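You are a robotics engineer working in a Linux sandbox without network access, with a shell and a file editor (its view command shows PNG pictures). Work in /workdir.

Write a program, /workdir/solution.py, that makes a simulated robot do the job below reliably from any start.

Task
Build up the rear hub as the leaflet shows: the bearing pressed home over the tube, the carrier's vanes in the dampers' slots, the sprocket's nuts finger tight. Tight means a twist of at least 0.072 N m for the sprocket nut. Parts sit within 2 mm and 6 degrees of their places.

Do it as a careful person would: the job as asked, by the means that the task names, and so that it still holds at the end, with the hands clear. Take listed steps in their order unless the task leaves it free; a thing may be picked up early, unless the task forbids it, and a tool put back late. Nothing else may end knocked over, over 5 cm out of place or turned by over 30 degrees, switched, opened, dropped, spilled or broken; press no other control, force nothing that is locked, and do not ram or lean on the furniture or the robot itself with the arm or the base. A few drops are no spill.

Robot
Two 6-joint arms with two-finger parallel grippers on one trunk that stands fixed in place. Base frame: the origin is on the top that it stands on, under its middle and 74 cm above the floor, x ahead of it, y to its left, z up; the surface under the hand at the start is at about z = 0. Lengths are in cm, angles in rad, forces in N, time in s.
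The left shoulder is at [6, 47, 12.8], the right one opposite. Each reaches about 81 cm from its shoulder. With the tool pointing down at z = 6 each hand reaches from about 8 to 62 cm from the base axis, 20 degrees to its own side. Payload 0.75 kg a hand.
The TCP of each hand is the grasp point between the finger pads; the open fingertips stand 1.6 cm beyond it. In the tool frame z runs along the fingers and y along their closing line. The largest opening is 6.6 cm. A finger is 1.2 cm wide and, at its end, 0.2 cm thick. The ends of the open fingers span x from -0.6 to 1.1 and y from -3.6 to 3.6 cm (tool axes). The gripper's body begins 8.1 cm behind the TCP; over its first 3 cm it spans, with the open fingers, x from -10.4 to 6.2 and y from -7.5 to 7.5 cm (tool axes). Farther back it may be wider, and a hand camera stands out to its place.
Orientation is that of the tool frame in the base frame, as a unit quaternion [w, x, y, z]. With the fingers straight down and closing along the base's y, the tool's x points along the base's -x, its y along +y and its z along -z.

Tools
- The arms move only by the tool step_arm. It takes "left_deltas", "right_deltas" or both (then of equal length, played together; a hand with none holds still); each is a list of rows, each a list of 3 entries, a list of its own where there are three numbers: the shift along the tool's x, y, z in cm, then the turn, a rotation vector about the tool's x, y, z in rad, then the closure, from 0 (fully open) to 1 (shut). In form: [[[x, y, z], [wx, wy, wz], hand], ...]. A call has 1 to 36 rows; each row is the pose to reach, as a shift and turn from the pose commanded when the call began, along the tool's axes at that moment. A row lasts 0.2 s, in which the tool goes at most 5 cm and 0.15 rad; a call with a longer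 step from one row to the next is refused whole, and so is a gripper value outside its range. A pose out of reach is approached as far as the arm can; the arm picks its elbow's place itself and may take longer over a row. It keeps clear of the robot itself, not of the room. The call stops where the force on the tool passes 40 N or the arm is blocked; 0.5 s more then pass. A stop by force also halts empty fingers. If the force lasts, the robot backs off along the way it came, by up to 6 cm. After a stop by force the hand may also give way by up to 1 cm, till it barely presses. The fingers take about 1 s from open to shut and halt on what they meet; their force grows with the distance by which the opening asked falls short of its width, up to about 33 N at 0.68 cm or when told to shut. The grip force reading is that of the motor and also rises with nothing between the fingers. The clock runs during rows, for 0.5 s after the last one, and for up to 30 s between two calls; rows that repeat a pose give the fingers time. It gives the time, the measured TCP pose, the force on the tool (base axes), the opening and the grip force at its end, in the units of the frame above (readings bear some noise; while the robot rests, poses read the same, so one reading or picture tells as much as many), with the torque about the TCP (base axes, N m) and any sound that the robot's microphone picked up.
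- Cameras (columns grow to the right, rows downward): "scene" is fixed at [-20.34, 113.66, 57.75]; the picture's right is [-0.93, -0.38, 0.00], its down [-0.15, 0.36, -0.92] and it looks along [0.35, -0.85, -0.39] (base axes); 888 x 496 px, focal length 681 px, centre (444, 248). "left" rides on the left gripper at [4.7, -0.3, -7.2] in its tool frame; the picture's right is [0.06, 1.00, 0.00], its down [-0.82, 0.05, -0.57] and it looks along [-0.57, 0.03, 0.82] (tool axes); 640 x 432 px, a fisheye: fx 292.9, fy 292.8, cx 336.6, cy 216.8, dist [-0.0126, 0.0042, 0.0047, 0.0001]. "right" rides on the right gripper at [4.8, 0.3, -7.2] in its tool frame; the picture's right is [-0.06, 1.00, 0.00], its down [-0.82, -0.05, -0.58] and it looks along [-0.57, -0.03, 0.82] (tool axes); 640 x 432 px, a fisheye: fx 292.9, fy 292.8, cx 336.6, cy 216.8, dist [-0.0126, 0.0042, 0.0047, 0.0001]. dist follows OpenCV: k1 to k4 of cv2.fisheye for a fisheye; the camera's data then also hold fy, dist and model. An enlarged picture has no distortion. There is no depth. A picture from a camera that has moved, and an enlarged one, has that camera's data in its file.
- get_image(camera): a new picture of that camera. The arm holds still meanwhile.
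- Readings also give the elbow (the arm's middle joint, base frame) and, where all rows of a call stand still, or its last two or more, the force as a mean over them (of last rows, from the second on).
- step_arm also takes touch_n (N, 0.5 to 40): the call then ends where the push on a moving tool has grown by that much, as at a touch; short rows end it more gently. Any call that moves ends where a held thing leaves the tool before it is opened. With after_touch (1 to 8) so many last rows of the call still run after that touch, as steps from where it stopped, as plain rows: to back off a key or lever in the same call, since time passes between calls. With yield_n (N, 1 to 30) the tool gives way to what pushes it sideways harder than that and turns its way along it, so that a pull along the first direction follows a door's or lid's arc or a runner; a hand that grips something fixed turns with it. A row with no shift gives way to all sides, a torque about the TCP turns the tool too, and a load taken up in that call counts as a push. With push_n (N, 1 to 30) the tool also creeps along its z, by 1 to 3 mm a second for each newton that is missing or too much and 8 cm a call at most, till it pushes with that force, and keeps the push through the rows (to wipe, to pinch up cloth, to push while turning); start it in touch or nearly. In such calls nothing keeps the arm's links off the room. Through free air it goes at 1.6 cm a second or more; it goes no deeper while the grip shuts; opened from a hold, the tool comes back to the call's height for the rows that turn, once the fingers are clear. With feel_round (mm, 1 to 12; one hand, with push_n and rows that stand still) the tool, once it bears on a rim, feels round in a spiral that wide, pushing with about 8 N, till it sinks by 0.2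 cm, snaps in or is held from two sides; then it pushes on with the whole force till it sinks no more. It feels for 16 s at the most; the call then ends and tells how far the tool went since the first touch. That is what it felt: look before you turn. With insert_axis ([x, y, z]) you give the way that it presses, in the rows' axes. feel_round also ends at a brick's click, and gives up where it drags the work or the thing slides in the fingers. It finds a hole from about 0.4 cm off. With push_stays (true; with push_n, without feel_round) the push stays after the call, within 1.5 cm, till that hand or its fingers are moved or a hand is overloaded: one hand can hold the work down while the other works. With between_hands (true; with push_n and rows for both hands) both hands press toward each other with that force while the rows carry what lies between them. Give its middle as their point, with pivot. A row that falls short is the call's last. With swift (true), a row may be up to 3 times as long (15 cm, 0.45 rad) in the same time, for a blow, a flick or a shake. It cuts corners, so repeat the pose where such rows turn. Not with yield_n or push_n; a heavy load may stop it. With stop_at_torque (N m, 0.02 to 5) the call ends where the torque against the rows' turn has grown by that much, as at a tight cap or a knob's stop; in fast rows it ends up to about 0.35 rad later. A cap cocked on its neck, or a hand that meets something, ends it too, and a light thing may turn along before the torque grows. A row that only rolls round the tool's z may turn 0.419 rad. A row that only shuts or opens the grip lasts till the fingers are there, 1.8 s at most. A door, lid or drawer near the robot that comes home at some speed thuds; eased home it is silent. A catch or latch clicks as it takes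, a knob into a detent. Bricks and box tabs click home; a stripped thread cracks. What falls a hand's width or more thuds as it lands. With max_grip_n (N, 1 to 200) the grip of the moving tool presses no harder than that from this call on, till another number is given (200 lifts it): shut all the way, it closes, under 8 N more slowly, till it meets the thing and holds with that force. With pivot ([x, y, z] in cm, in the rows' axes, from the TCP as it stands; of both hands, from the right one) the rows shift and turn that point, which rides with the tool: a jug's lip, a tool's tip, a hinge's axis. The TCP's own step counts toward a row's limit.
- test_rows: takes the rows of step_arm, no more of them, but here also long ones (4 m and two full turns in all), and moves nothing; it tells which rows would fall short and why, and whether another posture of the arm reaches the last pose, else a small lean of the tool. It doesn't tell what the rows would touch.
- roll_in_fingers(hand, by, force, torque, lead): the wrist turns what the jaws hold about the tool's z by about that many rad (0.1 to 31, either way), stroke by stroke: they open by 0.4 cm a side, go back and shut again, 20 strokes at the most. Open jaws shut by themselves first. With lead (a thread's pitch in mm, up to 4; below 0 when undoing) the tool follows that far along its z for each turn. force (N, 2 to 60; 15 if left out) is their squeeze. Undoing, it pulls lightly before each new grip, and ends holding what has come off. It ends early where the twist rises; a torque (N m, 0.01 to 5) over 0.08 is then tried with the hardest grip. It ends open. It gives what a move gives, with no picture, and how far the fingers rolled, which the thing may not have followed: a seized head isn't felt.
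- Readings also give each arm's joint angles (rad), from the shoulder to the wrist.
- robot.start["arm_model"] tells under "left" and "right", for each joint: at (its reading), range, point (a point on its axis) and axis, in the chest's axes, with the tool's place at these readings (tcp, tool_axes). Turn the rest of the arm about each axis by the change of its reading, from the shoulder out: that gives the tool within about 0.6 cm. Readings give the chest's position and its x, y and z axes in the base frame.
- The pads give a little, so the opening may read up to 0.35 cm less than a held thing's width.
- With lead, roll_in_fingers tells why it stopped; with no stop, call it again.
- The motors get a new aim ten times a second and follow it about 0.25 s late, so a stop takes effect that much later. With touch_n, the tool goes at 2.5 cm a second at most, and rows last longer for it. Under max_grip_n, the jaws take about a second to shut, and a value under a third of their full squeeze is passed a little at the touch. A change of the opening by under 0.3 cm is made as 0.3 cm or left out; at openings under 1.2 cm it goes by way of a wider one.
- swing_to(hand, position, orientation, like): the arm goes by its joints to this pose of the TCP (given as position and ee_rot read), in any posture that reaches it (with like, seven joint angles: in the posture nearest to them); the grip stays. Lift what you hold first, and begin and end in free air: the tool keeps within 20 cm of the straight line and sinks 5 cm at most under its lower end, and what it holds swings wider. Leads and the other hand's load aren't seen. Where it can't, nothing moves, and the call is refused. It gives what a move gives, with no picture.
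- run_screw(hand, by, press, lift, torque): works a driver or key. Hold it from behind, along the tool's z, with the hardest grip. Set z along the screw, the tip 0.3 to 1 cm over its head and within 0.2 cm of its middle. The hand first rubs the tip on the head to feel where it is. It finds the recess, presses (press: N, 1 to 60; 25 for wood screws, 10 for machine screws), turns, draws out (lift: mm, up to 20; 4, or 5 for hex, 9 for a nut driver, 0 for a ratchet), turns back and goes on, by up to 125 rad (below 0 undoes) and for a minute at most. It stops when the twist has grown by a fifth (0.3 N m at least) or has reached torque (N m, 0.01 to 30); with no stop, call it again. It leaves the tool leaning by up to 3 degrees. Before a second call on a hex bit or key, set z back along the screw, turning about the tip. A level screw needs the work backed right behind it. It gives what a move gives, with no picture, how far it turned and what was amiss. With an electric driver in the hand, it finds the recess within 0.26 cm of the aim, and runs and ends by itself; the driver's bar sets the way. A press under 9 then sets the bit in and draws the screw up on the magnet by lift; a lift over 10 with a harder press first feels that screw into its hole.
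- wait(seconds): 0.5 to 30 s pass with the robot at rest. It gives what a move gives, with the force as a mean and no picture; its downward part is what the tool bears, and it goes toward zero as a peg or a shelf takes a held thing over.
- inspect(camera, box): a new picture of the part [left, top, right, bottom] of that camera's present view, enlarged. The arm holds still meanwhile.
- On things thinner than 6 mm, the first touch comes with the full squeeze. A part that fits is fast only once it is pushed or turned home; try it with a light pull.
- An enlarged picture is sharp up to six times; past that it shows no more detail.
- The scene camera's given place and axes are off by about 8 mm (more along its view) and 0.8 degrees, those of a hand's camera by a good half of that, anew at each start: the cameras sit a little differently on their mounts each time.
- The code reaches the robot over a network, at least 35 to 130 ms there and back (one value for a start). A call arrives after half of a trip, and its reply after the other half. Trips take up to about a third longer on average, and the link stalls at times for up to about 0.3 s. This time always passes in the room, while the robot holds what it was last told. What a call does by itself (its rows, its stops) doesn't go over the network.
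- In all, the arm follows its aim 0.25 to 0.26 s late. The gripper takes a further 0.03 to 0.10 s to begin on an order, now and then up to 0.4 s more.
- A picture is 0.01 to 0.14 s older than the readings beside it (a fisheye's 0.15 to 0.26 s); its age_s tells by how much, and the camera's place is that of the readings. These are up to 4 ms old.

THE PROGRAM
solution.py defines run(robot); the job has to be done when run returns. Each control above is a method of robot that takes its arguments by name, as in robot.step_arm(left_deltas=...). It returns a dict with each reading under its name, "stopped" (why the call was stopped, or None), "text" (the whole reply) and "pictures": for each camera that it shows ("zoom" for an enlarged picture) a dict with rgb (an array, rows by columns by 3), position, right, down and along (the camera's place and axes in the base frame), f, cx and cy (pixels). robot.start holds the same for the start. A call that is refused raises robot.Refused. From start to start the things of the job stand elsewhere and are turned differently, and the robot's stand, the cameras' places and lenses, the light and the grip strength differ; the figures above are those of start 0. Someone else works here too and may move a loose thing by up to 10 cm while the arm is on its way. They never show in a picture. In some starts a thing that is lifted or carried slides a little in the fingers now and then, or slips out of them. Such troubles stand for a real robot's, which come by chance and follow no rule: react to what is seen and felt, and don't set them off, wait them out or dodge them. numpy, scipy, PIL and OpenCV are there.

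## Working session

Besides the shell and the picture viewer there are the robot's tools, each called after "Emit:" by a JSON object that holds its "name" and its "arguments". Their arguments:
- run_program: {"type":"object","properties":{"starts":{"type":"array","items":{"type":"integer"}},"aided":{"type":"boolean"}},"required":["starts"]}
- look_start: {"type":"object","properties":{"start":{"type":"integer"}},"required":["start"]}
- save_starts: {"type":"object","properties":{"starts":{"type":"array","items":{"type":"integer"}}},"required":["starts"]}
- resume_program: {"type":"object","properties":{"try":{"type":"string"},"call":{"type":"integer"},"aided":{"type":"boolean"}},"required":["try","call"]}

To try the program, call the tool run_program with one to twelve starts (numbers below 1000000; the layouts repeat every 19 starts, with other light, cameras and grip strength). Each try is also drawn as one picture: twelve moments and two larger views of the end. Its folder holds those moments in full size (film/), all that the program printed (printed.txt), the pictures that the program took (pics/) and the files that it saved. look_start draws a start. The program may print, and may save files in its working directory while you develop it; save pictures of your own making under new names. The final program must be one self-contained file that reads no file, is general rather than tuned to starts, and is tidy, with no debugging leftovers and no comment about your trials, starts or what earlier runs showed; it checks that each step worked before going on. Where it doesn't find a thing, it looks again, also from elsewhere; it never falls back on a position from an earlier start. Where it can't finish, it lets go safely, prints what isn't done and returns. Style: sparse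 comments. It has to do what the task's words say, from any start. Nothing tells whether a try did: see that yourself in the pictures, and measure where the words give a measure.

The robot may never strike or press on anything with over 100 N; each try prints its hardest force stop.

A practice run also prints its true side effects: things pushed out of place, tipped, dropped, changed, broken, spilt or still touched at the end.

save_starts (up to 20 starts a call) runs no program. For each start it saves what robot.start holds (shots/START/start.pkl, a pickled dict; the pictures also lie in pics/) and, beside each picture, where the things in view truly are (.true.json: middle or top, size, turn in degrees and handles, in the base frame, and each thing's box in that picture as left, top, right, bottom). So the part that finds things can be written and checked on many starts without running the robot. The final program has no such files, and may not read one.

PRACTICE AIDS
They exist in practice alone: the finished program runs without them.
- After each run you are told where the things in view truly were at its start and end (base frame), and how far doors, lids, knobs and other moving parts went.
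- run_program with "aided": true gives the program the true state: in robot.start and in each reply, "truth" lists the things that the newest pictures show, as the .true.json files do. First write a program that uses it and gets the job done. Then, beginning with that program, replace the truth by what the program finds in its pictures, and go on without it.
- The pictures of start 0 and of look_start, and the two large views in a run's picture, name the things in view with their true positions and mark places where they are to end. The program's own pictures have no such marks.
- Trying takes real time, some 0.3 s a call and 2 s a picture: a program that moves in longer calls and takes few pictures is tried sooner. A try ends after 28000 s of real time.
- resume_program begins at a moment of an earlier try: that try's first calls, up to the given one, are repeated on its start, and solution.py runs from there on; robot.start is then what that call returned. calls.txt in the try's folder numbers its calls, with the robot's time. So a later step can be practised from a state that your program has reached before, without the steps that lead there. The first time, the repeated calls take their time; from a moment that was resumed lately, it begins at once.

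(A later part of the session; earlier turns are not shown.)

```bash
cd /workdir && cat src/f_table.py src/g_grips.py
```

```text
# ---------------------------------------------------------------- what stands where

class Fit:
    """Where a part goes, in the frame of the part it goes on. Heights over its seat: where it is lined up,
    the highest at which it counts as having gone in, and the lowest to which it is taken before letting go."""

    def __init__(self, base, places, entry, inside, lowest):
        self.base, self.places, self.entry, self.inside, self.lowest = base, places, entry, inside, lowest


FITS = {
    TUBE: Fit(HUB, turned(upright(z=1.05), 16), 5.1, 3.2, 2.3),
    BEARING: Fit(HUB, turned(upright(z=SEAT), 16), 1.4, 1.05, 0.7),
    DAMPER: Fit(HUB, [T @ upright(DAMPER_AXIS, 0, POCKET) for T in turned(frame(), 4)], 2.65, 1.25, 0.8),
    CARRIER: Fit(HUB, turned(upright(z=CARRIER_SEAT), 4), 1.9, 1.45, 0.1),
    SPROCKET: Fit(CARRIER, turned(upright(z=PLATE), 4), 2.4, 1.3, 0.8),
    NUT: Fit(CARRIER, [T for xy in STUDS for T in turned(upright(*xy, PLATE + 0.6 + NUT_TRAVEL), 12)], 0.95, 0.35, -0.1),
}


def overturned(shape, pose):
    return pose @ frame((0, 0, shape.height), rot((PI, 0, 0)))


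class Thing:
    """A part. Unless it is `askew` it stands upright at the height `rest`; once `dropped` it may lie any way."""

    def __init__(self, shape, rest=0.0, pose=None):
        self.shape, self.rest, self.pose = shape, rest, pose
        self.known, self.fitted = pose is not None, shape is HUB
        self.askew = self.dropped = self.tight = False

    @property
    def middle(self):
        return put(self.pose, self.shape.middle)

    @property
    def xy(self):
        return self.middle[:2]

    @property
    def points(self):
        return put(self.pose, self.shape.edges[:, :3])

    @property
    def top(self):
        return self.points[:, 2].max() if self.askew else self.rest + self.shape.height

    def bounds(self, margin=0.0):
        return put(self.pose, drum(self.shape.radius + margin, self.shape.height + 2 * margin * self.askew)
                   - UP * margin * self.askew)

    def gap(self, points):
        return self.shape.gap(put(inv(self.pose), points))

    def seated(self, pose, seat):
        """Whether a pose counts as being in a seat; the bearing stands proud of its own till it is pressed."""
        d = offset(seat, pose)
        return (norm(d[3:5]) < 0.45 and norm(d[:2]) * self.shape.extent < 0.4 and abs(d[2]) * self.shape.radius < 0.5
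                and d[5] < (1.05 if self.shape is BEARING else 0.35))

    def seat(self, base, place):
        self.pose, self.rest = base.pose @ place, base.rest + place[2, 3]
        self.known = self.fitted = True
        self.askew = self.dropped = False

    def lose(self, pose):
        self.pose, self.rest, self.dropped = pose, 0.0, True
        self.known = self.fitted = self.askew = False


class Table:
    """The things on the table, and finding them in pictures."""

    def __init__(self, arms):
        self.arms, self.leaflet, self.doubted = arms, None, []
        self.hub, self.carrier, self.sprocket = Thing(HUB), Thing(CARRIER), Thing(SPROCKET, STAND.height)
        self.things = [self.hub, self.carrier, self.sprocket]
        self.things += [Thing(shape) for shape in [TUBE, BEARING] + [DAMPER, NUT] * 4]

    @property
    def crown(self):
        """The uppermost large part of the assembly."""
        return [t for t in (self.hub, self.carrier, self.sprocket) if t.fitted][-1]

    @property
    def stack(self):
        return [t for t in self.things if t.fitted]

    def loose(self, shape=None):
        return [t for t in self.things if not t.fitted and t.shape is not STAND and shape in (None, t.shape)]

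    def standing(self, ignore=()):
        return [t for t in self.things if t.known and t not in ignore and all(t is not arm.load for arm in self.arms)]

    def seats(self, shape):
        """The places that are still free for a part of this shape."""
        base = self.hub if FITS[shape].base is HUB else self.carrier
        taken = [t for t in self.things if t.fitted and t.shape is shape]
        return base, [P for P in FITS[shape].places if all(apart(base.pose @ P, t.pose) > 2 for t in taken)]

    def place(self, thing, pose):
        """Notes where a thing is; what is fitted together moves together."""
        if thing.pose is not None and thing.fitted:
            turn = wrap(heading(pose) - heading(thing.pose), 2 * PI / thing.shape.fold)
            change = upright(*pose[:3, 3], heading(thing.pose) + turn) @ inv(thing.pose)
            for part in self.stack:
                part.pose, part.known = change @ part.pose, True
        else:
            thing.pose, thing.known = pose, True

    def miss(self, thing):
        self.doubted.append((thing.shape, thing.pose))
        if thing.askew:
            thing.lose(thing.pose)
        for part in self.things:
            if part is thing or part.fitted and thing.fitted:
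                part.known = False

    def off_fixtures(self, P, margin=1.5):
        """Whether these points keep off the leaflet, the robot's post and the arms' feet."""
        if self.leaflet is not None:
            x, y, z = put(inv(self.leaflet), P).T
            if ((x > 0.56 * z - 9.9 - margin) & (x < 10 + margin) & (abs(y) < 21 + margin) & (z < 26.5 + margin)).any():
                return False
        if (norm(P[:, :2], axis=1) < np.where(P[:, 2] < 8, 5.5, 3.5)).any():
            return False
        low = P[P[:, 2] < 18, :2]
        return not any((norm(low - arm.links.shoulder[:2], axis=1) < 8).any() for arm in self.arms)

    def near(self, points, within, ignore=()):
        return [t for t in self.standing(ignore) if norm(points - t.middle, axis=-1).min() < t.shape.extent + within]

    def gap(self, points, ignore=(), most=1.2):
        """How far each of these points lies from the nearest thing."""
        return np.min([np.full(len(points), most)] + [t.gap(points) for t in self.near(points, most, ignore)], 0)

    def candidates(self, shape, rest, view, rough=False):
        """Matches of a shape wherever the picture shows something, best first."""
        step = 12 if shape.radius > 5 else 8 if shape.radius > 1 else 6
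        sigma = (0.05, 0.05, 0.3, 2, 2, 1.5) if rough else (0.008, 0.008, 0.3 if shape.fold else 0.01, 1, 1, 0.2)
        reaches = (10, 7, 5, 3, 2, 1.5) if shape.radius > 5 else (4, 3, 2, 1.5)
        matches = []
        for x, y in view.clues(rest + shape.level, step, 300 if shape.radius > 5 else 25):
            if -8 < x < 72:
                C = inv(view.pose) @ upright(x, y, rest)
                starts = view.seek(shape, C, 0.55 * step, shape.turns, count=1 if shape.radius > 5 else 2)
                matches += [view.fit(shape, D, sigma, reaches=reaches) for D in starts]
        return sorted((m for m in matches if m.score > 0.5 and m.samples > 0.2 * shape.detail), key=lambda m: -m.score)

    def large_sightings(self, views):
        """Finds hub, carrier and sprocket in pictures from cameras that aren't calibrated yet."""
        sightings = []
        for thing in (self.hub, self.carrier, self.sprocket):
            found = [(view, m) for view in views for m in self.candidates(thing.shape, thing.rest, view, rough=True)[:1]]
            view, best = max(found, key=lambda entry: entry[1].score, default=(None, None))
            if best and best.score > 0.6:
                thing.pose, thing.known = levelled(view.pose @ best.pose, thing.rest), True
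                sightings += [(v, thing, m) for v, m in found if apart(v.pose @ m.pose, thing.pose) < 9]
        return sightings

    def find_leaflet(self, views):
        finds = []
        for view in views:
            view.pose = view.arm.camera(view.q)
            for x in range(44, 81, 6):
                for y in range(-30, 31, 6):
                    C = inv(view.pose) @ upright(x, y)
                    match = view.fit(LEAFLET, C, (0.006, 0.006, 0.1, 5, 5, 0.3), reaches=(30, 20, 14, 9, 6, 4, 2, 1.5))
                    finds.append((match.score * min(1, match.samples / 120), levelled(view.pose @ match.pose, 0)))
        score, pose = max(finds, key=lambda find: find[0])
        if score > 0.45:
            self.leaflet = pose

    def mask_known(self, view):
        """Masks all that is accounted for; a thing whose place shows bare table counts as missing."""
        C = inv(view.pose)
        solids = [drum(5.5, 7), drum(3, 20)] + [drum(7.5, 3, arm.links.shoulder[:2]) for arm in self.arms]
        if self.leaflet is not None:
            corners = ((-10.3, 0), (10.3, 0), (-3, 13), (5.2, 26.8))
            solids.append(put(self.leaflet, [(x, y, z) for y in np.linspace(-21.7, 21.7, 9) for x, z in corners]))
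        for solid in solids:
            view.block(put(C, solid))
        if view.load:
            shape, D = view.load
            view.block(put(D, drum(shape.radius + 0.3, shape.height)))
        for thing in self.standing():
            outline = put(C, thing.bounds(0.5))
            if not thing.fitted and view.shows(view.pixels(outline)).all() and view.marks(outline) < 5:
                self.miss(thing)
        for thing in self.standing():
            view.block(put(C, thing.bounds(0.4)))

    def take_stock(self, views):
        """Looks for every missing thing among what the pictures show and isn't accounted for."""
        for view in views:
            view.pose = view.arm.camera(view.q)
            self.mask_known(view)
        for group in ((HUB, CARRIER, SPROCKET), (DAMPER, BEARING, TUBE, NUT)):
            missing = [t for t in [self.crown] + self.loose() if not (t.known or t.dropped) and t.shape in group]
            wanted = {(t.shape, rest) for t in missing for rest in ([t.rest] if t.fitted else [t.rest, 0.0])}
            finds = [(self.merit(view, shape, match), shape, rest, view, match) for shape, rest in wanted
                     for view in views for match in self.candidates(shape, rest, view)]
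            for merit, shape, rest, view, match in sorted(finds, key=lambda find: -find[0]):
                thing = next((t for t in missing if t.shape is shape and not t.known), None)
                if thing and merit > 0.55 and len(view.outline(shape, match.pose)[0]) > 0.7 * match.samples:
                    thing.rest = rest
                    self.place(thing, levelled(view.pose @ match.pose, rest))
                    for other in views:
                        other.block(put(inv(other.pose), thing.bounds(0.3)))

    def merit(self, view, shape, match):
        """A match counts for less if little of it shows, if it is part of something larger, or if it misled before."""
        C, pose = match.pose, view.pose @ match.pose
        shown = match.samples / len(view.unhidden(shape, C, shape.samples(inv(C)[:3, 3]), ()))
        inner, outer = (view.marks(put(C, drum(shape.radius + r, shape.height))) + 1 for r in (0.5, 1.8))
        alone = min(1, inner / outer + 0.3) if shape.radius < 5 else 1
        doubts = sum(other is shape and apart(pose, T) < 1.5 for other, T in self.doubted)
        return match.score * min(1, shown + 0.15) ** (0.5 if shape.radius > 5 else 1) * alone * 0.88 ** doubts

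    def guesses(self, shape, views, centre, spread):
        """Rough poses of a shape that lies any way on the table or on other things, likeliest first."""
        steps = np.arange(-spread, spread, shape.grain)
        heights = steps + centre[2]
        heights = heights[(heights > min(shape.radius, shape.height / 2) - 0.3) & (heights < 11 + shape.extent)]
        spots = np.stack(np.meshgrid(steps + centre[0], steps + centre[1], heights), -1).reshape(-1, 3)
        spots = spots[sum(view.busy(spots, 0.7 * shape.extent + 0.2) for view in views) >= 2]
        if not len(spots):
            return []
        room = np.minimum(self.gap(spots, most=shape.extent + 0.3), spots[:, 2])
        spots = spots[(room > -0.45) & (room < shape.extent + 0.3)]
        tiles, found = ((spots - centre + spread) // max(4, 1.8 * shape.extent)) @ (1, 100, 10000), []
        for some in (spots[tiles == tile] for tile in np.unique(tiles)):
            votes = sum(view.votes(shape, some) for view in views)
            for _ in range(10):
                i, j = np.unravel_index(votes.argmax(), votes.shape)
                found.append((votes[i, j], frame(some[j], shape.attitudes[i]) @ frame(-shape.middle)))
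                alike = (shape.attitudes * shape.attitudes[i]).sum((1, 2)) > 2.88
                votes[np.ix_(alike, norm(some - some[j], axis=1) < 3 * shape.grain)] = -1
        return [pose for _, pose in sorted(found, key=lambda find: -find[0])[:60]]

    def judge(self, shape, views, pose):
        """Fits a shape to several pictures at once; returns how well it shows and rests there, and its pose."""
        others = [[(t.shape, inv(view.pose) @ t.pose) for t in self.near(pose[:3, 3], shape.extent + 5)] for view in views]
        grain = shape.grain * views[0].f[0] / norm(views[0].pose[:3, 3] - pose[:3, 3])

        def measure(T, reach):
            return np.vstack([view.measure(shape, inv(view.pose) @ T, own, reach) for view, own in zip(views, others)])
        sigma = (0.15, 0.15, 0.15 if shape.fold else 0.01, 0.5, 0.5, 0.5)
        pose = settle(measure, pose, sigma, np.geomspace(min(max(1.3 * grain, 6), 20), 3, 6)).pose
        matches = [view.fit(shape, inv(view.pose) @ pose, (0.01,) * 3 + (0.08,) * 3, own, (3, 2, 1.5))
                   for view, own in zip(views, others)]
        seen = sum(m.samples for m in matches) + 1
        points = put(pose, shape.edges[:, :3])
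        room = np.minimum(self.gap(points), points[:, 2]).min()
        score = sum(m.score * m.samples for m in matches) / seen
        return (score - 0.25) * (seen / len(views) / shape.detail) ** 0.5 - 0.5 * max(abs(room) - 0.3, 0), pose

    def identify(self, shape, views, centre, spread, hints=()):
        """The best (merit, pose) of a shape near a place, in pictures taken from around it."""
        for view in views:
            around = [(t.shape, inv(view.pose) @ t.pose) for t in self.near(centre, spread + shape.extent + 3)]
            for other, C in around:
                covers = [entry for entry in around if entry[1] is not C]
                match = view.fit(other, C, (0.003,) * 3 + (0.1,) * 3, covers, (3, 2, 1.5))
                view.rule_out(other, match.pose if match.score > 0.3 else C, covers)
        poses = [*hints, *self.guesses(shape, views, centre, spread)]
        return max((self.judge(shape, views, pose) for pose in poses), key=lambda find: find[0], default=(0, None))

    def note_find(self, thing, pose):
        """Notes whether a part that has turned up is in a seat, stands on the table, or lies askew."""
        shape, (base, places) = thing.shape, self.seats(thing.shape)
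        if shape.reversible and pose[2, 2] < 0:
            pose = overturned(shape, pose)
        thing.pose, thing.rest, thing.askew, thing.known, thing.dropped = pose, 0.0, True, True, False
        seats = [place for place in places if base.fitted and thing.seated(pose, base.pose @ place)]
        if seats:
            thing.seat(base, seats[0])
        elif tilt(pose) * shape.extent < 0.25 and pose[2, 3] < 0.35:
            thing.pose, thing.askew = levelled(pose, 0), False
        else:
            thing.pose = raised(pose, -min(thing.points[:, 2].min(), 0.35) * (thing.points[:, 2].min() < 0.35))


# ---------------------------------------------------------------- handling

RAIL = np.array([(x, y, h) for x in (-3.2, 2.4) for y in (-7.5, -3.7, 0, 3.7, 7.5) for h in (8, 10.5)])
HOUSING = np.array([(-6.4, y, h) for y in (-1.2, 1.2) for h in (7.7, 10.3)]
                   + [(x, y, h) for x in (6, 11.5) for y in (-2.3, 2.3) for h in (9.7, 15.5)]
                   + [(x, y, h) for x in (-3.3, 3.3) for y in (-3.3, 3.3) for h in (16, 24)])
FINGER = np.array([(x, y, h) for h in (0, 0.3, 0.7, 1.2, 1.8, 2.6, 3.6, 4.8, 6) for y in (0.1 * h, 0.2 + 0.48 * h)
                   for x in (-min(0.75 + 0.6 * h, 0.85 + 0.22 * h), -0.3, 0.13 + 0.38 * h)])


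def hand_points(width):
    finger = FINGER + (0, width / 2, 0)
    return np.vstack([RAIL, HOUSING, finger, finger * (1, -1, 1)])


def slant(H):
    """The way up, per unit of height, that keeps between the open fingers."""
    along = UP - H[:3, 1] * H[2, 1]
    return along / max(along[2], 0.3)


class Grip:
    """A way to hold a part: the hand's pose in the part's frame, the width held and the opening to come with."""

    def __init__(self, pose, width, opening, cost=0.0):
        self.pose, self.width, self.opening, self.cost = pose, width, opening, cost


@cache
def upright_grips(shape):
    """Grips on a standing part that also serve for fitting it."""
    jaws = {
        TUBE: [(upright(z=3.4), 1.55, 3.4, 0)],
        BEARING: [(upright(z=0.5), 3.55, 5.2, 0)],
        DAMPER: [entry for s in (-1, 1) for flip in (0, PI) for entry in (
            (upright(-0.14, 1.72 * s, 1.55, 0.443 * s + PI / 2 + flip), 2.98, 4.8, 0),
            (upright(0.42, 2.15 * s, 1.7, flip), 3.05, 3.8, 3))],
        CARRIER: [(upright(z=3.35, yaw=k * PI / 12), 3.47, 5.0, 0) for k in range(6)],
        SPROCKET: [(upright(3.46, 0, 0.2, s * PI / 2), 1.12, 2.0, 0) for s in (-1, 1)],
        NUT: [(upright(z=0.42, yaw=PI / 2), NUT_FLATS, 2.8, 0)],
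        HUB: [(upright(z=6.2, yaw=k * PI / 12), 4.7, 6.4, 0) for k in range(6)]
        + [(upright(6.1, 0, 5.1, s * PI / 2), 0.55, 2.2, 3) for s in (-1, 1)],
    }[shape]
    return [Grip(T @ leaning(lean) @ frame((0.2 if shape is NUT else 0.25, 0, 0)), width, opening, cost + 4 * abs(lean))
            for T, width, opening, cost in jaws for lean in (0, 0.15, -0.15, 0.3, -0.3, 0.5, -0.5, 0.7)]


@cache
def all_round_grips(shape):
    """Grips from every side, for a part that lies askew."""
    def faces(x, y, z):
        return frame((x, y, z), rot((PI / 2, 0, 0)))
    jaws = {
        TUBE: [(upright(z=z), 1.55, 0) for z in (1.1, 2.4, 3.7)] + [(faces(0, 0, 2.4), 4.7, 3)],
        BEARING: [(upright(z=0.6), 3.55, 0), (faces(1.2, 0, 0.6), 1.1, 2)],
        DAMPER: [entry for s in (-1, 1) for entry in (
            (upright(-0.14, 1.72 * s, 1.5, 0.443 * s + PI / 2), 2.98, 0), (upright(0.42, 2.15 * s, 1.5), 3.05, 2),
            (faces(0.1, 1.7 * s, 1.2), 2.3, 1), (faces(0.4, 2.7 * s, 1.2), 2.3, 2))],
        CARRIER: [(upright(z=3.9, yaw=k * PI / 12), 3.47, 0) for k in range(6)]
        + [(upright(3.5, 0, 0.6), 0.7, 3), (faces(4.2, 4.2, 1.45), 1.6, 3), (faces(5.5, 2.3, 1.45), 1.6, 3)],
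        SPROCKET: [(upright(3.46, 0, 0.3, PI / 2), 1.12, 0), (faces(6.4, 0, 0.3), 0.5, 3), (faces(4.3, 4.3, 0.3), 0.5, 3)],
        NUT: [(upright(z=0.7, yaw=PI / 2), NUT_FLATS, 0), (upright(z=0.45), 1.55, 1), (upright(z=0.2, yaw=PI / 2), 1.6, 2),
              (faces(0, 0, 0.52), 0.95, 2)],
    }[shape]
    grips = [Grip(T @ leaning(lean) @ upright(0, 0, -depth, flip) @ frame((0.28, 0, 0)), width, width + gape,
                  cost + 2 * (0.6 - depth) + 1.5 * (1.4 - gape))
             for T, width, cost in jaws for lean in np.arange(24) * PI / 12 for flip in (0, PI)
             for depth in (0.6, 0.25, -0.1) for gape in (1.4, 0.8)]
    return [grip for grip in grips if shape.gap(put(grip.pose, hand_points(grip.width + 0.15))).min() > -0.06
            and shape.gap(put(grip.pose, hand_points(grip.opening))).min() > 0.15]
```

```bash
cd /workdir && cat src/h_bench.py
```

```text
class Bench(Table):
    """Moving about over the table, looking closely, picking up and setting down."""
    SWEEPS = ([(1.5, 22, 0), (0.95, 22, 0), (0.4, 22, 0), (-0.15, 22, 0), (-0.15, 39, 0.1), (0.25, 39, 0.1),
               (0.65, 39, 0.1), (1.05, 39, 0.1), (1.45, 39, 0.1)],
              [(-0.3, 31, 0), (0.1, 31, 0), (0.5, 31, 0), (0.9, 31, 0), (1.3, 31, 0), (1.25, 45, 0.1), (0.85, 45, 0.1),
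               (0.45, 46, 0.05), (0.05, 46, 0.05)])

    def __init__(self, robot):
        super().__init__([Arm(robot, side) for side in ('left', 'right')])

    def effort(self, arm, H, opening, ignore=(), rise=3.5):
        """How awkward a pose of the hand is; infinite where it can't be taken."""
        P = put(H, hand_points(opening))
        if (P[:, 2].min() < -0.03 or P[:len(RAIL) + len(HOUSING), 2].min() < 1 or not arm.reaches(H)
                or not arm.reaches(raised(H, rise, slant(H))) or not self.off_fixtures(P)
                or H[2, 3] < 10 and norm(P[:len(RAIL), :2] - arm.links.shoulder[:2], axis=1).min() < 10.8):
            return np.inf
        P = np.vstack([P, P + slant(H), P + 2 * slant(H)])
        gaps = np.array([1.2] + [min(t.gap(P).min(), 1.2) for t in self.near(P, 1.2, ignore)])
        if gaps.min() < 0.12:
            return np.inf
        q = arm.links.joints(H)
        return 3.5 * ((1.2 - gaps) ** 2).sum() + 0.05 * q[5] ** 2 + 4 * max(0.8 - q[2], 0) + 2 * abs(q[3])

    def easiest(self, arm, poses, grip, ignore=(), rise=3.5, lean=1.0):
        """The least effort of holding a part at one of these poses, and that pose."""
        return min(((self.effort(arm, pose @ grip.pose, grip.opening, ignore, rise), pose) for pose in poses
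                    if pose[2, :3] @ grip.pose[:3, 2] > np.cos(lean)), key=lambda entry: entry[0], default=(np.inf, None))

    def plan(self, things, onward=lambda thing, arm, grip: 0):
        """The easiest (thing, arm, grip, thing's pose) to pick, given what `onward` says the rest costs."""
        ways = [(thing, arm, grip) for thing in things for arm in self.arms if arm.span(thing.pose) < 80
                for grip in (all_round_grips if thing.askew else upright_grips)(thing.shape)]
        least, best = np.inf, None
        for thing, arm, grip in sorted(ways, key=lambda way: way[2].cost):
            if grip.cost < least:
                cost, pose = self.easiest(arm, turned(thing.pose, thing.shape.fold or 16), grip, self.beneath(thing),
                                          self.clearance(thing, thing.pose @ grip.pose))
                cost += grip.cost + (onward(thing, arm, grip) if cost + grip.cost < least else 0)
                if cost < least:
                    least, best = cost, (thing, arm, grip, pose)
        return best

    def beneath(self, thing):
        """An upright thing itself and what it rests on."""
        return [] if thing.askew else [thing] + [t for t in self.things if t.shape is STAND and thing.rest == STAND.height]

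    @staticmethod
    def clearance(thing, H):
        """How far over its grip the hand stops to look."""
        return min(thing.top - H[2, 3], 3.0) + 2.8 + 0.5 * thing.shape.radius

    def headroom(self, arm, H):
        """The height at which hand and load pass safely over this spot; an empty hand allows for a shifted hub."""
        P, margin = put(H, hand_points(arm.width)), 1.7
        if arm.load:
            P = np.vstack([P, put(H @ arm.held, arm.load.shape.edges[::3, :3])])
            margin += 0.15 * arm.load.shape.radius
        lifts = [(self.crown.top if not self.crown.known else 0.6 if arm.load else 5.5) - P[:, 2].min()]
        for t in self.standing():
            girth = (t.shape.extent if t.askew else t.shape.radius) + (12.5 if t.fitted and not arm.load else 2.5)
            lifts.append((t.top - P[:, 2] - 1.3 * np.maximum(norm(P[:, :2] - t.xy, axis=1) - girth, 0)).max())
        return H[2, 3] + max(lifts) + margin

    def route(self, arm, *stops):
        """Poses along these stops; a load is kept as low as it may be."""
        poses = [stops[0]]
        for stop in stops[1:]:
            poses += arm.path(poses[-1], stop, 3.0 if arm.load else 4.0)
        least = [max(end[2, 3] - 1.3 * apart(H, end) for end in (stops[0], stops[-1])) if arm.load else H[2, 3] for H in poses]
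        return [at_height(H, max(z, self.headroom(arm, H))) for H, z in zip(poses, least)]

    def drive(self, arm, goal):
        start, P = arm.hand, hand_points(arm.width)
        poses = self.route(arm, start, goal)
        for reach in (46, 38, 30):
            if all(self.off_fixtures(put(H, P), 1.0) and arm.reaches(H) for H in poses[2:-2]):
                break
            a, b = arm.links.course(start), arm.links.course(goal)
            a[1], b[1] = np.clip([a[1], b[1]], 22, reach)
            poses = self.route(arm, start, arm.links.on_course(a), arm.links.on_course(b), goal)
        rise = arm.path(start, poses[0], 2.0) if poses[0][2, 3] > start[2, 3] + 0.2 else []
        fall = arm.path(poses[-1], goal, 2.0) if poses[-1][2, 3] > goal[2, 3] + 0.2 else []
        arm.parked = False
        arm.follow(rise + poses[1:] + fall)

    def park(self, arm):
        if not arm.parked:
            self.drive(arm, arm.aloft(0, 22))
            arm.parked = True

    def travel(self, arm, goal):
        self.park(next(other for other in self.arms if other is not arm))
        self.drive(arm, goal)

    def sweep(self, arm, stations):
        views = []
        for H in (arm.aloft(*station) for station in stations):
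            if self.off_fixtures(put(H, hand_points(arm.OPEN)), 3):
                self.travel(arm, H)
                views.append(arm.look())
        return views

    def vantage(self, arm, point, distance, twist=0.0, leans=(0, 0.15, 0.3, 0.45, 0.6)):
        """A pose from which the camera has a point in clear view over the fingertips, or None."""
        bearing = arm.bearing(frame(point))
        for lean, away in ((lean, distance + more) for lean in leans for more in (0, 2, 4)):
            H = leaning(lean, bearing) @ upright(yaw=bearing + twist)
            camera = H @ arm.mount
            H = frame(point - away * put(camera, (0, -0.3, 0.954)) + (away - 1) * camera[:3, 3]) @ H
            H = frame((*polar(max(21 - arm.span(H), 0), arm.bearing(H)), 0)) @ H
            if self.effort(arm, H, arm.OPEN, rise=0) < np.inf and H[2, 3] > self.headroom(arm, H):
                return H
        return None

    def watcher(self, point):
        arm = min(self.arms, key=lambda a: abs(a.span(frame(point)) - 34) + 15 * bool(a.load) + 6 * a.parked)
        if not arm.load:
            arm.set_opening(arm.OPEN)
        return arm

    def circle(self, point, distance, points=None):
        """Pictures of a place from three sides."""
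        arm, views = self.watcher(point), []
        poses = [H for H in (self.vantage(arm, point, distance, twist) for twist in (0, 2.1, -2.1, 1, -1)) if H is not None]
        for H in sorted(poses[:3], key=lambda H: arm.links.joints(H)[5] * np.copysign(1, -arm.q[5])):
            self.travel(arm, H)
            views.append(arm.look(points, box=(166, 0, 506, 340)))
        return views

    def locate(self, thing, centre):
        """Looks for a part that may lie any way near a place: broadly first, then closely."""
        shape, (base, places) = thing.shape, self.seats(thing.shape)
        views = self.circle(centre, 27)
        if views and self.crown.known and norm(self.crown.xy - centre[:2]) < 14:
            match = self.match(views[0], self.crown, 3)
            if match.score > 0.5:
                self.place(self.crown, levelled(views[0].pose @ match.pose))
        seats = [base.pose @ P for P in places[::4 if len(places) > 4 else 1] if base.fitted]
        merit, pose = self.identify(shape, views, centre, 12, seats)
        if merit > 0.12:
            centre, spread = put(pose, shape.middle), 0.4 + 0.2 * shape.extent
            views = self.circle(centre, 18 + shape.extent, centre + (shape.extent + 1) * DIRECTIONS[::8])
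            merit, pose = self.identify(shape, views, centre, spread, [pose, overturned(shape, pose)])
        if merit > 0.2:
            self.note_find(thing, pose)
        return thing.known

    def glance_round(self, things, last):
        """Looks for things that stand upright round the place of one that has been moved."""
        for shift in ((0, 0, 0), (0, 9, 0), (0, -9, 0), (9, 0, 0), (-9, 0, 0)):
            arm = self.watcher(last.middle)
            H = self.vantage(arm, put(upright(*last.xy, last.rest, arm.bearing(last.pose)), shift), 31)
            if H is not None:
                self.travel(arm, H)
                self.take_stock([arm.look(box=(156, 0, 516, 360))])
                if any(t.known for t in things):
                    return True
        return False

    def suspects(self, views, near):
        """Places within reach where the pictures show something that isn't accounted for."""
        clues = Counter(clue for view in views for clue in view.clues(1.0, 5, 15))
        places = []
        for xy in sorted(clues, key=lambda xy: norm(near - xy) / clues[xy]):
            T = upright(*xy)
            if (xy[0] > -8 and abs(xy[1]) < 58 and min(arm.span(T) for arm in self.arms) < 66
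                    and all(apart(T, other) > 9 for other in places)):
                places.append(T)
        return [T[:3, 3] + 2 * UP for T in places[:6]]

    def look_for(self, things):
        """Looks round their last places, and then all over the table, till one of these things is found."""
        thing = max(things, key=lambda t: t.pose is not None)
        near = self.hub.xy if thing.pose is None else thing.xy
        if thing.pose is not None and not thing.dropped and self.glance_round(things, thing):
            return
        if thing.pose is not None and not thing.fitted and self.locate(thing, np.r_[near, 4]):
            return
        for stations in self.SWEEPS:
            views = [view for arm in self.arms for view in self.sweep(arm, stations)]
            self.take_stock(views)
            if any(t.known for t in things) or not thing.fitted and any(
                    self.locate(thing, place) for place in self.suspects(views, near) + [np.r_[self.hub.xy, 6]]):
                return
        raise Missing(f'no {thing.shape.name} is to be seen')

    def covers(self, view, thing):
        """The shapes that may hide a part of this thing, as the camera has them."""
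        near = [t for t in self.standing([thing]) if apart(t.pose, thing.pose) < 16 and t.top > thing.rest]
        return [(t.shape, inv(view.pose) @ t.pose) for t in near] + ([view.load] if view.load else [])

    def match(self, view, thing, spread, sigma=None):
        shape, others = thing.shape, self.covers(view, thing)
        if thing.askew:
            sigma = motions(frame(shape.middle, thing.pose[:3, :3].T)) @ np.diag([0.03] * 3 + [0.4, 0.4, 0.1])
            return view.fit(shape, inv(view.pose) @ thing.pose, sigma, others, (14, 10, 7, 5, 3, 2, 1.5))
        C = inv(view.pose) @ at_height(thing.pose, thing.rest)
        turns = np.arange(-2, 3) * 0.3 / shape.radius if shape.fold else (0.0,)
        sigma = sigma or (0.006, 0.006, 0.2 if shape.fold else 0.01, 1, 1, 0.08)
        starts = [C] + (view.seek(shape, C, spread, turns, others) if spread else [])
        return max((view.fit(shape, D, sigma, others) for D in starts), key=lambda m: m.score)

    def sight(self, arm, thing, spread=1.5):
        """Looks where exactly a resting thing is."""
        view = arm.look(thing.bounds(spread + 0.3))
        match = self.match(view, thing, spread)
        if match.score < (0.35 if thing.askew else 0.5):
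            self.miss(thing)
            raise Hitch(f'the {thing.shape.name} is not where it was')
        self.place(thing, view.pose @ match.pose if thing.askew else levelled(view.pose @ match.pose))

    def sight_load(self, arm):
        """Looks how the part sits in the fingers; returns how far it has slid."""
        shape, C = arm.load.shape, inv(arm.mount) @ arm.held
        view = arm.look(put(arm.hand @ arm.held, drum(shape.radius + 0.8, shape.height)))
        to_part = motions(inv(arm.held))
        firm, slid = (to_part @ np.diag(sigma) for sigma in ((0.006, 0.01, 0.008, 0.06, 0.03, 0.06),
                                                             (0.01, 0.12, 0.012, 0.4, 0.04, 0.4)))
        match = view.fit(shape, C, firm, reaches=(5, 3, 2, 1.5))
        starts = [inv(arm.mount) @ nudge((0, pitch, 0, x, 0, z)) @ arm.held
                  for pitch in np.arange(-3, 4) * 0.17 for x in (-0.7, -0.3, 0, 0.3, 0.7) for z in (0, -0.4)]
        other = max((view.fit(shape, D, slid, reaches=(12, 8, 5, 3, 2, 1.5)) for D in starts), key=lambda m: m.score)
        if other.score > match.score + 0.07:
            match = other
        if match.score < 0.35:
            raise Unclear(f'the {shape.name} sits badly in the fingers')
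        before, arm.held = arm.held, arm.mount @ match.pose
        return norm(put(before, drum(shape.radius, 0)) - put(arm.held, drum(shape.radius, 0)), axis=1).max()

    def grasp(self, thing, arm, grip, pose):
        """Looks at a thing from just above, and closes the fingers on it."""
        turn, goal = inv(thing.pose) @ pose, pose @ grip.pose
        arm.set_opening(grip.opening)
        self.travel(arm, raised(goal, self.clearance(thing, goal), slant(goal)))
        self.sight(arm, thing)
        pose = thing.pose @ turn
        goal, along = pose @ grip.pose, slant(goal)
        if not thing.askew and self.effort(arm, raised(goal, 0.15), grip.opening, self.beneath(thing), 0) == np.inf:
            raise Hitch(f'the {thing.shape.name} needs another grip')
        over = min(thing.top - goal[2, 3], 2.0)
        arm.line_up(raised(goal, min(over, 0.4) if grip.opening - grip.width > 1.45 else over + 0.2, along), along=along)
        arm.lower(goal[2, 3], 0.6, along)
        if arm.height > goal[2, 3] + 0.35:
            raise Hitch(f'the fingers do not get round the {thing.shape.name}')
        arm.jaws(0)
        if arm.width > grip.width + 0.15 and not thing.askew:
            arm.jaws(grip.opening)
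            arm.rise(0.15)
            arm.jaws(0)
        if abs(arm.width - grip.width) > (0.4 if thing.askew else 0.2):
            raise Hitch(f'the fingers have not got the {thing.shape.name}')
        arm.grip, arm.held = Grip(grip.pose, arm.width, grip.opening), inv(grip.pose)
        arm.held[[0, 2], 3] = (inv(arm.hand) @ pose)[[0, 2], 3]

    def pick(self, thing, arm, grip, pose):
        self.grasp(thing, arm, grip, pose)
        arm.load = thing
        arm.rise(2.5, pace=1)

    def let_go(self, arm, rest):
        thing, arm.load = arm.load, None
        pose = arm.hand @ arm.held
        thing.pose, thing.askew = overturned(thing.shape, pose) if thing.shape.reversible and pose[2, 2] < 0 else pose, True
        top = thing.top
        if tilt(thing.pose) < 0.2:
            thing.pose, thing.rest, thing.askew = levelled(thing.pose, rest), rest, False
        else:
            thing.lose(thing.pose)
        arm.jaws(arm.width + np.clip(arm.grip.opening - arm.grip.width, 0.8, 1.6) / 2)
        arm.rise(max(top - arm.height, 0) + 3.5, along=slant(arm.hand))

    def free_spots(self, arm, thing, lane):
        """Bare places in easy reach, away from the hub's lane, nearest first."""
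        grid = np.array([(x, y) for x in range(12, 50, 2) for y in range(-42, 43, 2)], float)
        r, spans = thing.shape.radius, norm(grid - arm.links.shoulder[:2], axis=1)
        room = off_segment(grid, *(lane or [self.hub.xy] * 2)) - HUB.radius - r - 4
        for other in self.standing([thing]):
            room = np.minimum(room, norm(grid - other.xy, axis=1) - r - other.shape.radius)
        cost = norm(grid - thing.xy, axis=1) + 10 * np.maximum(4.5 - room, 0) + 6 * np.maximum(abs(spans - 35) - 11, 0)
        return [upright(*grid[i]) for i in np.argsort(cost) if room[i] > 1 and self.off_fixtures(drum(r + 4, 1, grid[i]))]

    def best_rest(self, arm, shape, grip, spots):
        """The cost and the hand's pose for putting a held part on one of the spots, as nearly upright as can be."""
        up = grip.pose[2, :3] * (np.copysign(1, grip.pose[2, 2]) if shape.reversible else 1)
        angle = np.arccos(np.clip(up[2], -1, 1))
        for lean in [a for a in (angle, 1.3, 1.1, 0.95, 0.85, 0.75, 0.65, 0.5, 0.3, 0) if a <= min(angle, 1.3)]:
            pose = frame(R=tipping(up, lean).T) @ inv(grip.pose)
            pose = frame((*-put(pose, shape.middle)[:2], -put(pose, shape.edges[:, :3])[:, 2].min())) @ pose
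            for spot in spots:
                cost, best = self.easiest(arm, [T @ pose for T in turned(spot, 16)], grip, lean=1.4)
                if cost < 2:
                    return cost + 8 * max(angle - lean - 0.15, 0), best @ grip.pose
        return np.inf, None

    def set_down(self, arm, lane=None):
        """Puts what the hand holds on a bare place of the table."""
        thing = arm.load
        thing.pose = arm.hand @ arm.held
        spots = self.free_spots(arm, thing, lane)[:40:4]
        for close in (False, True):
            goal = self.best_rest(arm, thing.shape, arm.hold, spots)[1]
            if goal is None:
                raise Hitch(f'there is no room for the {thing.shape.name}')
            self.travel(arm, raised(goal, 2.5))
            if not close:
                with suppress(Unclear):
                    self.sight_load(arm)
        arm.move(raised(goal, 1.0), pace=0.7)
        arm.lower(goal[2, 3] - 0.3, 0.3)
        self.let_go(arm, 0.0)

    def shift(self, things, lane=None):
        """Stands one of these things on a free place, or else a neighbour that keeps the fingers off it."""
        spots = cache(lambda thing, arm: self.free_spots(arm, thing, lane)[:40:12])
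        neighbours = [t for t in self.near(things[0].points, 4, things) if t in self.loose() and t.shape is not SPROCKET]
        for group in (things, neighbours):
            way = self.plan(group, lambda thing, arm, grip: self.best_rest(arm, thing.shape, grip, spots(thing, arm))[0])
            if way:
                self.pick(*way)
                self.set_down(way[1], lane)
                return
        raise Hitch(f'the {things[0].shape.name} is out of reach')
```

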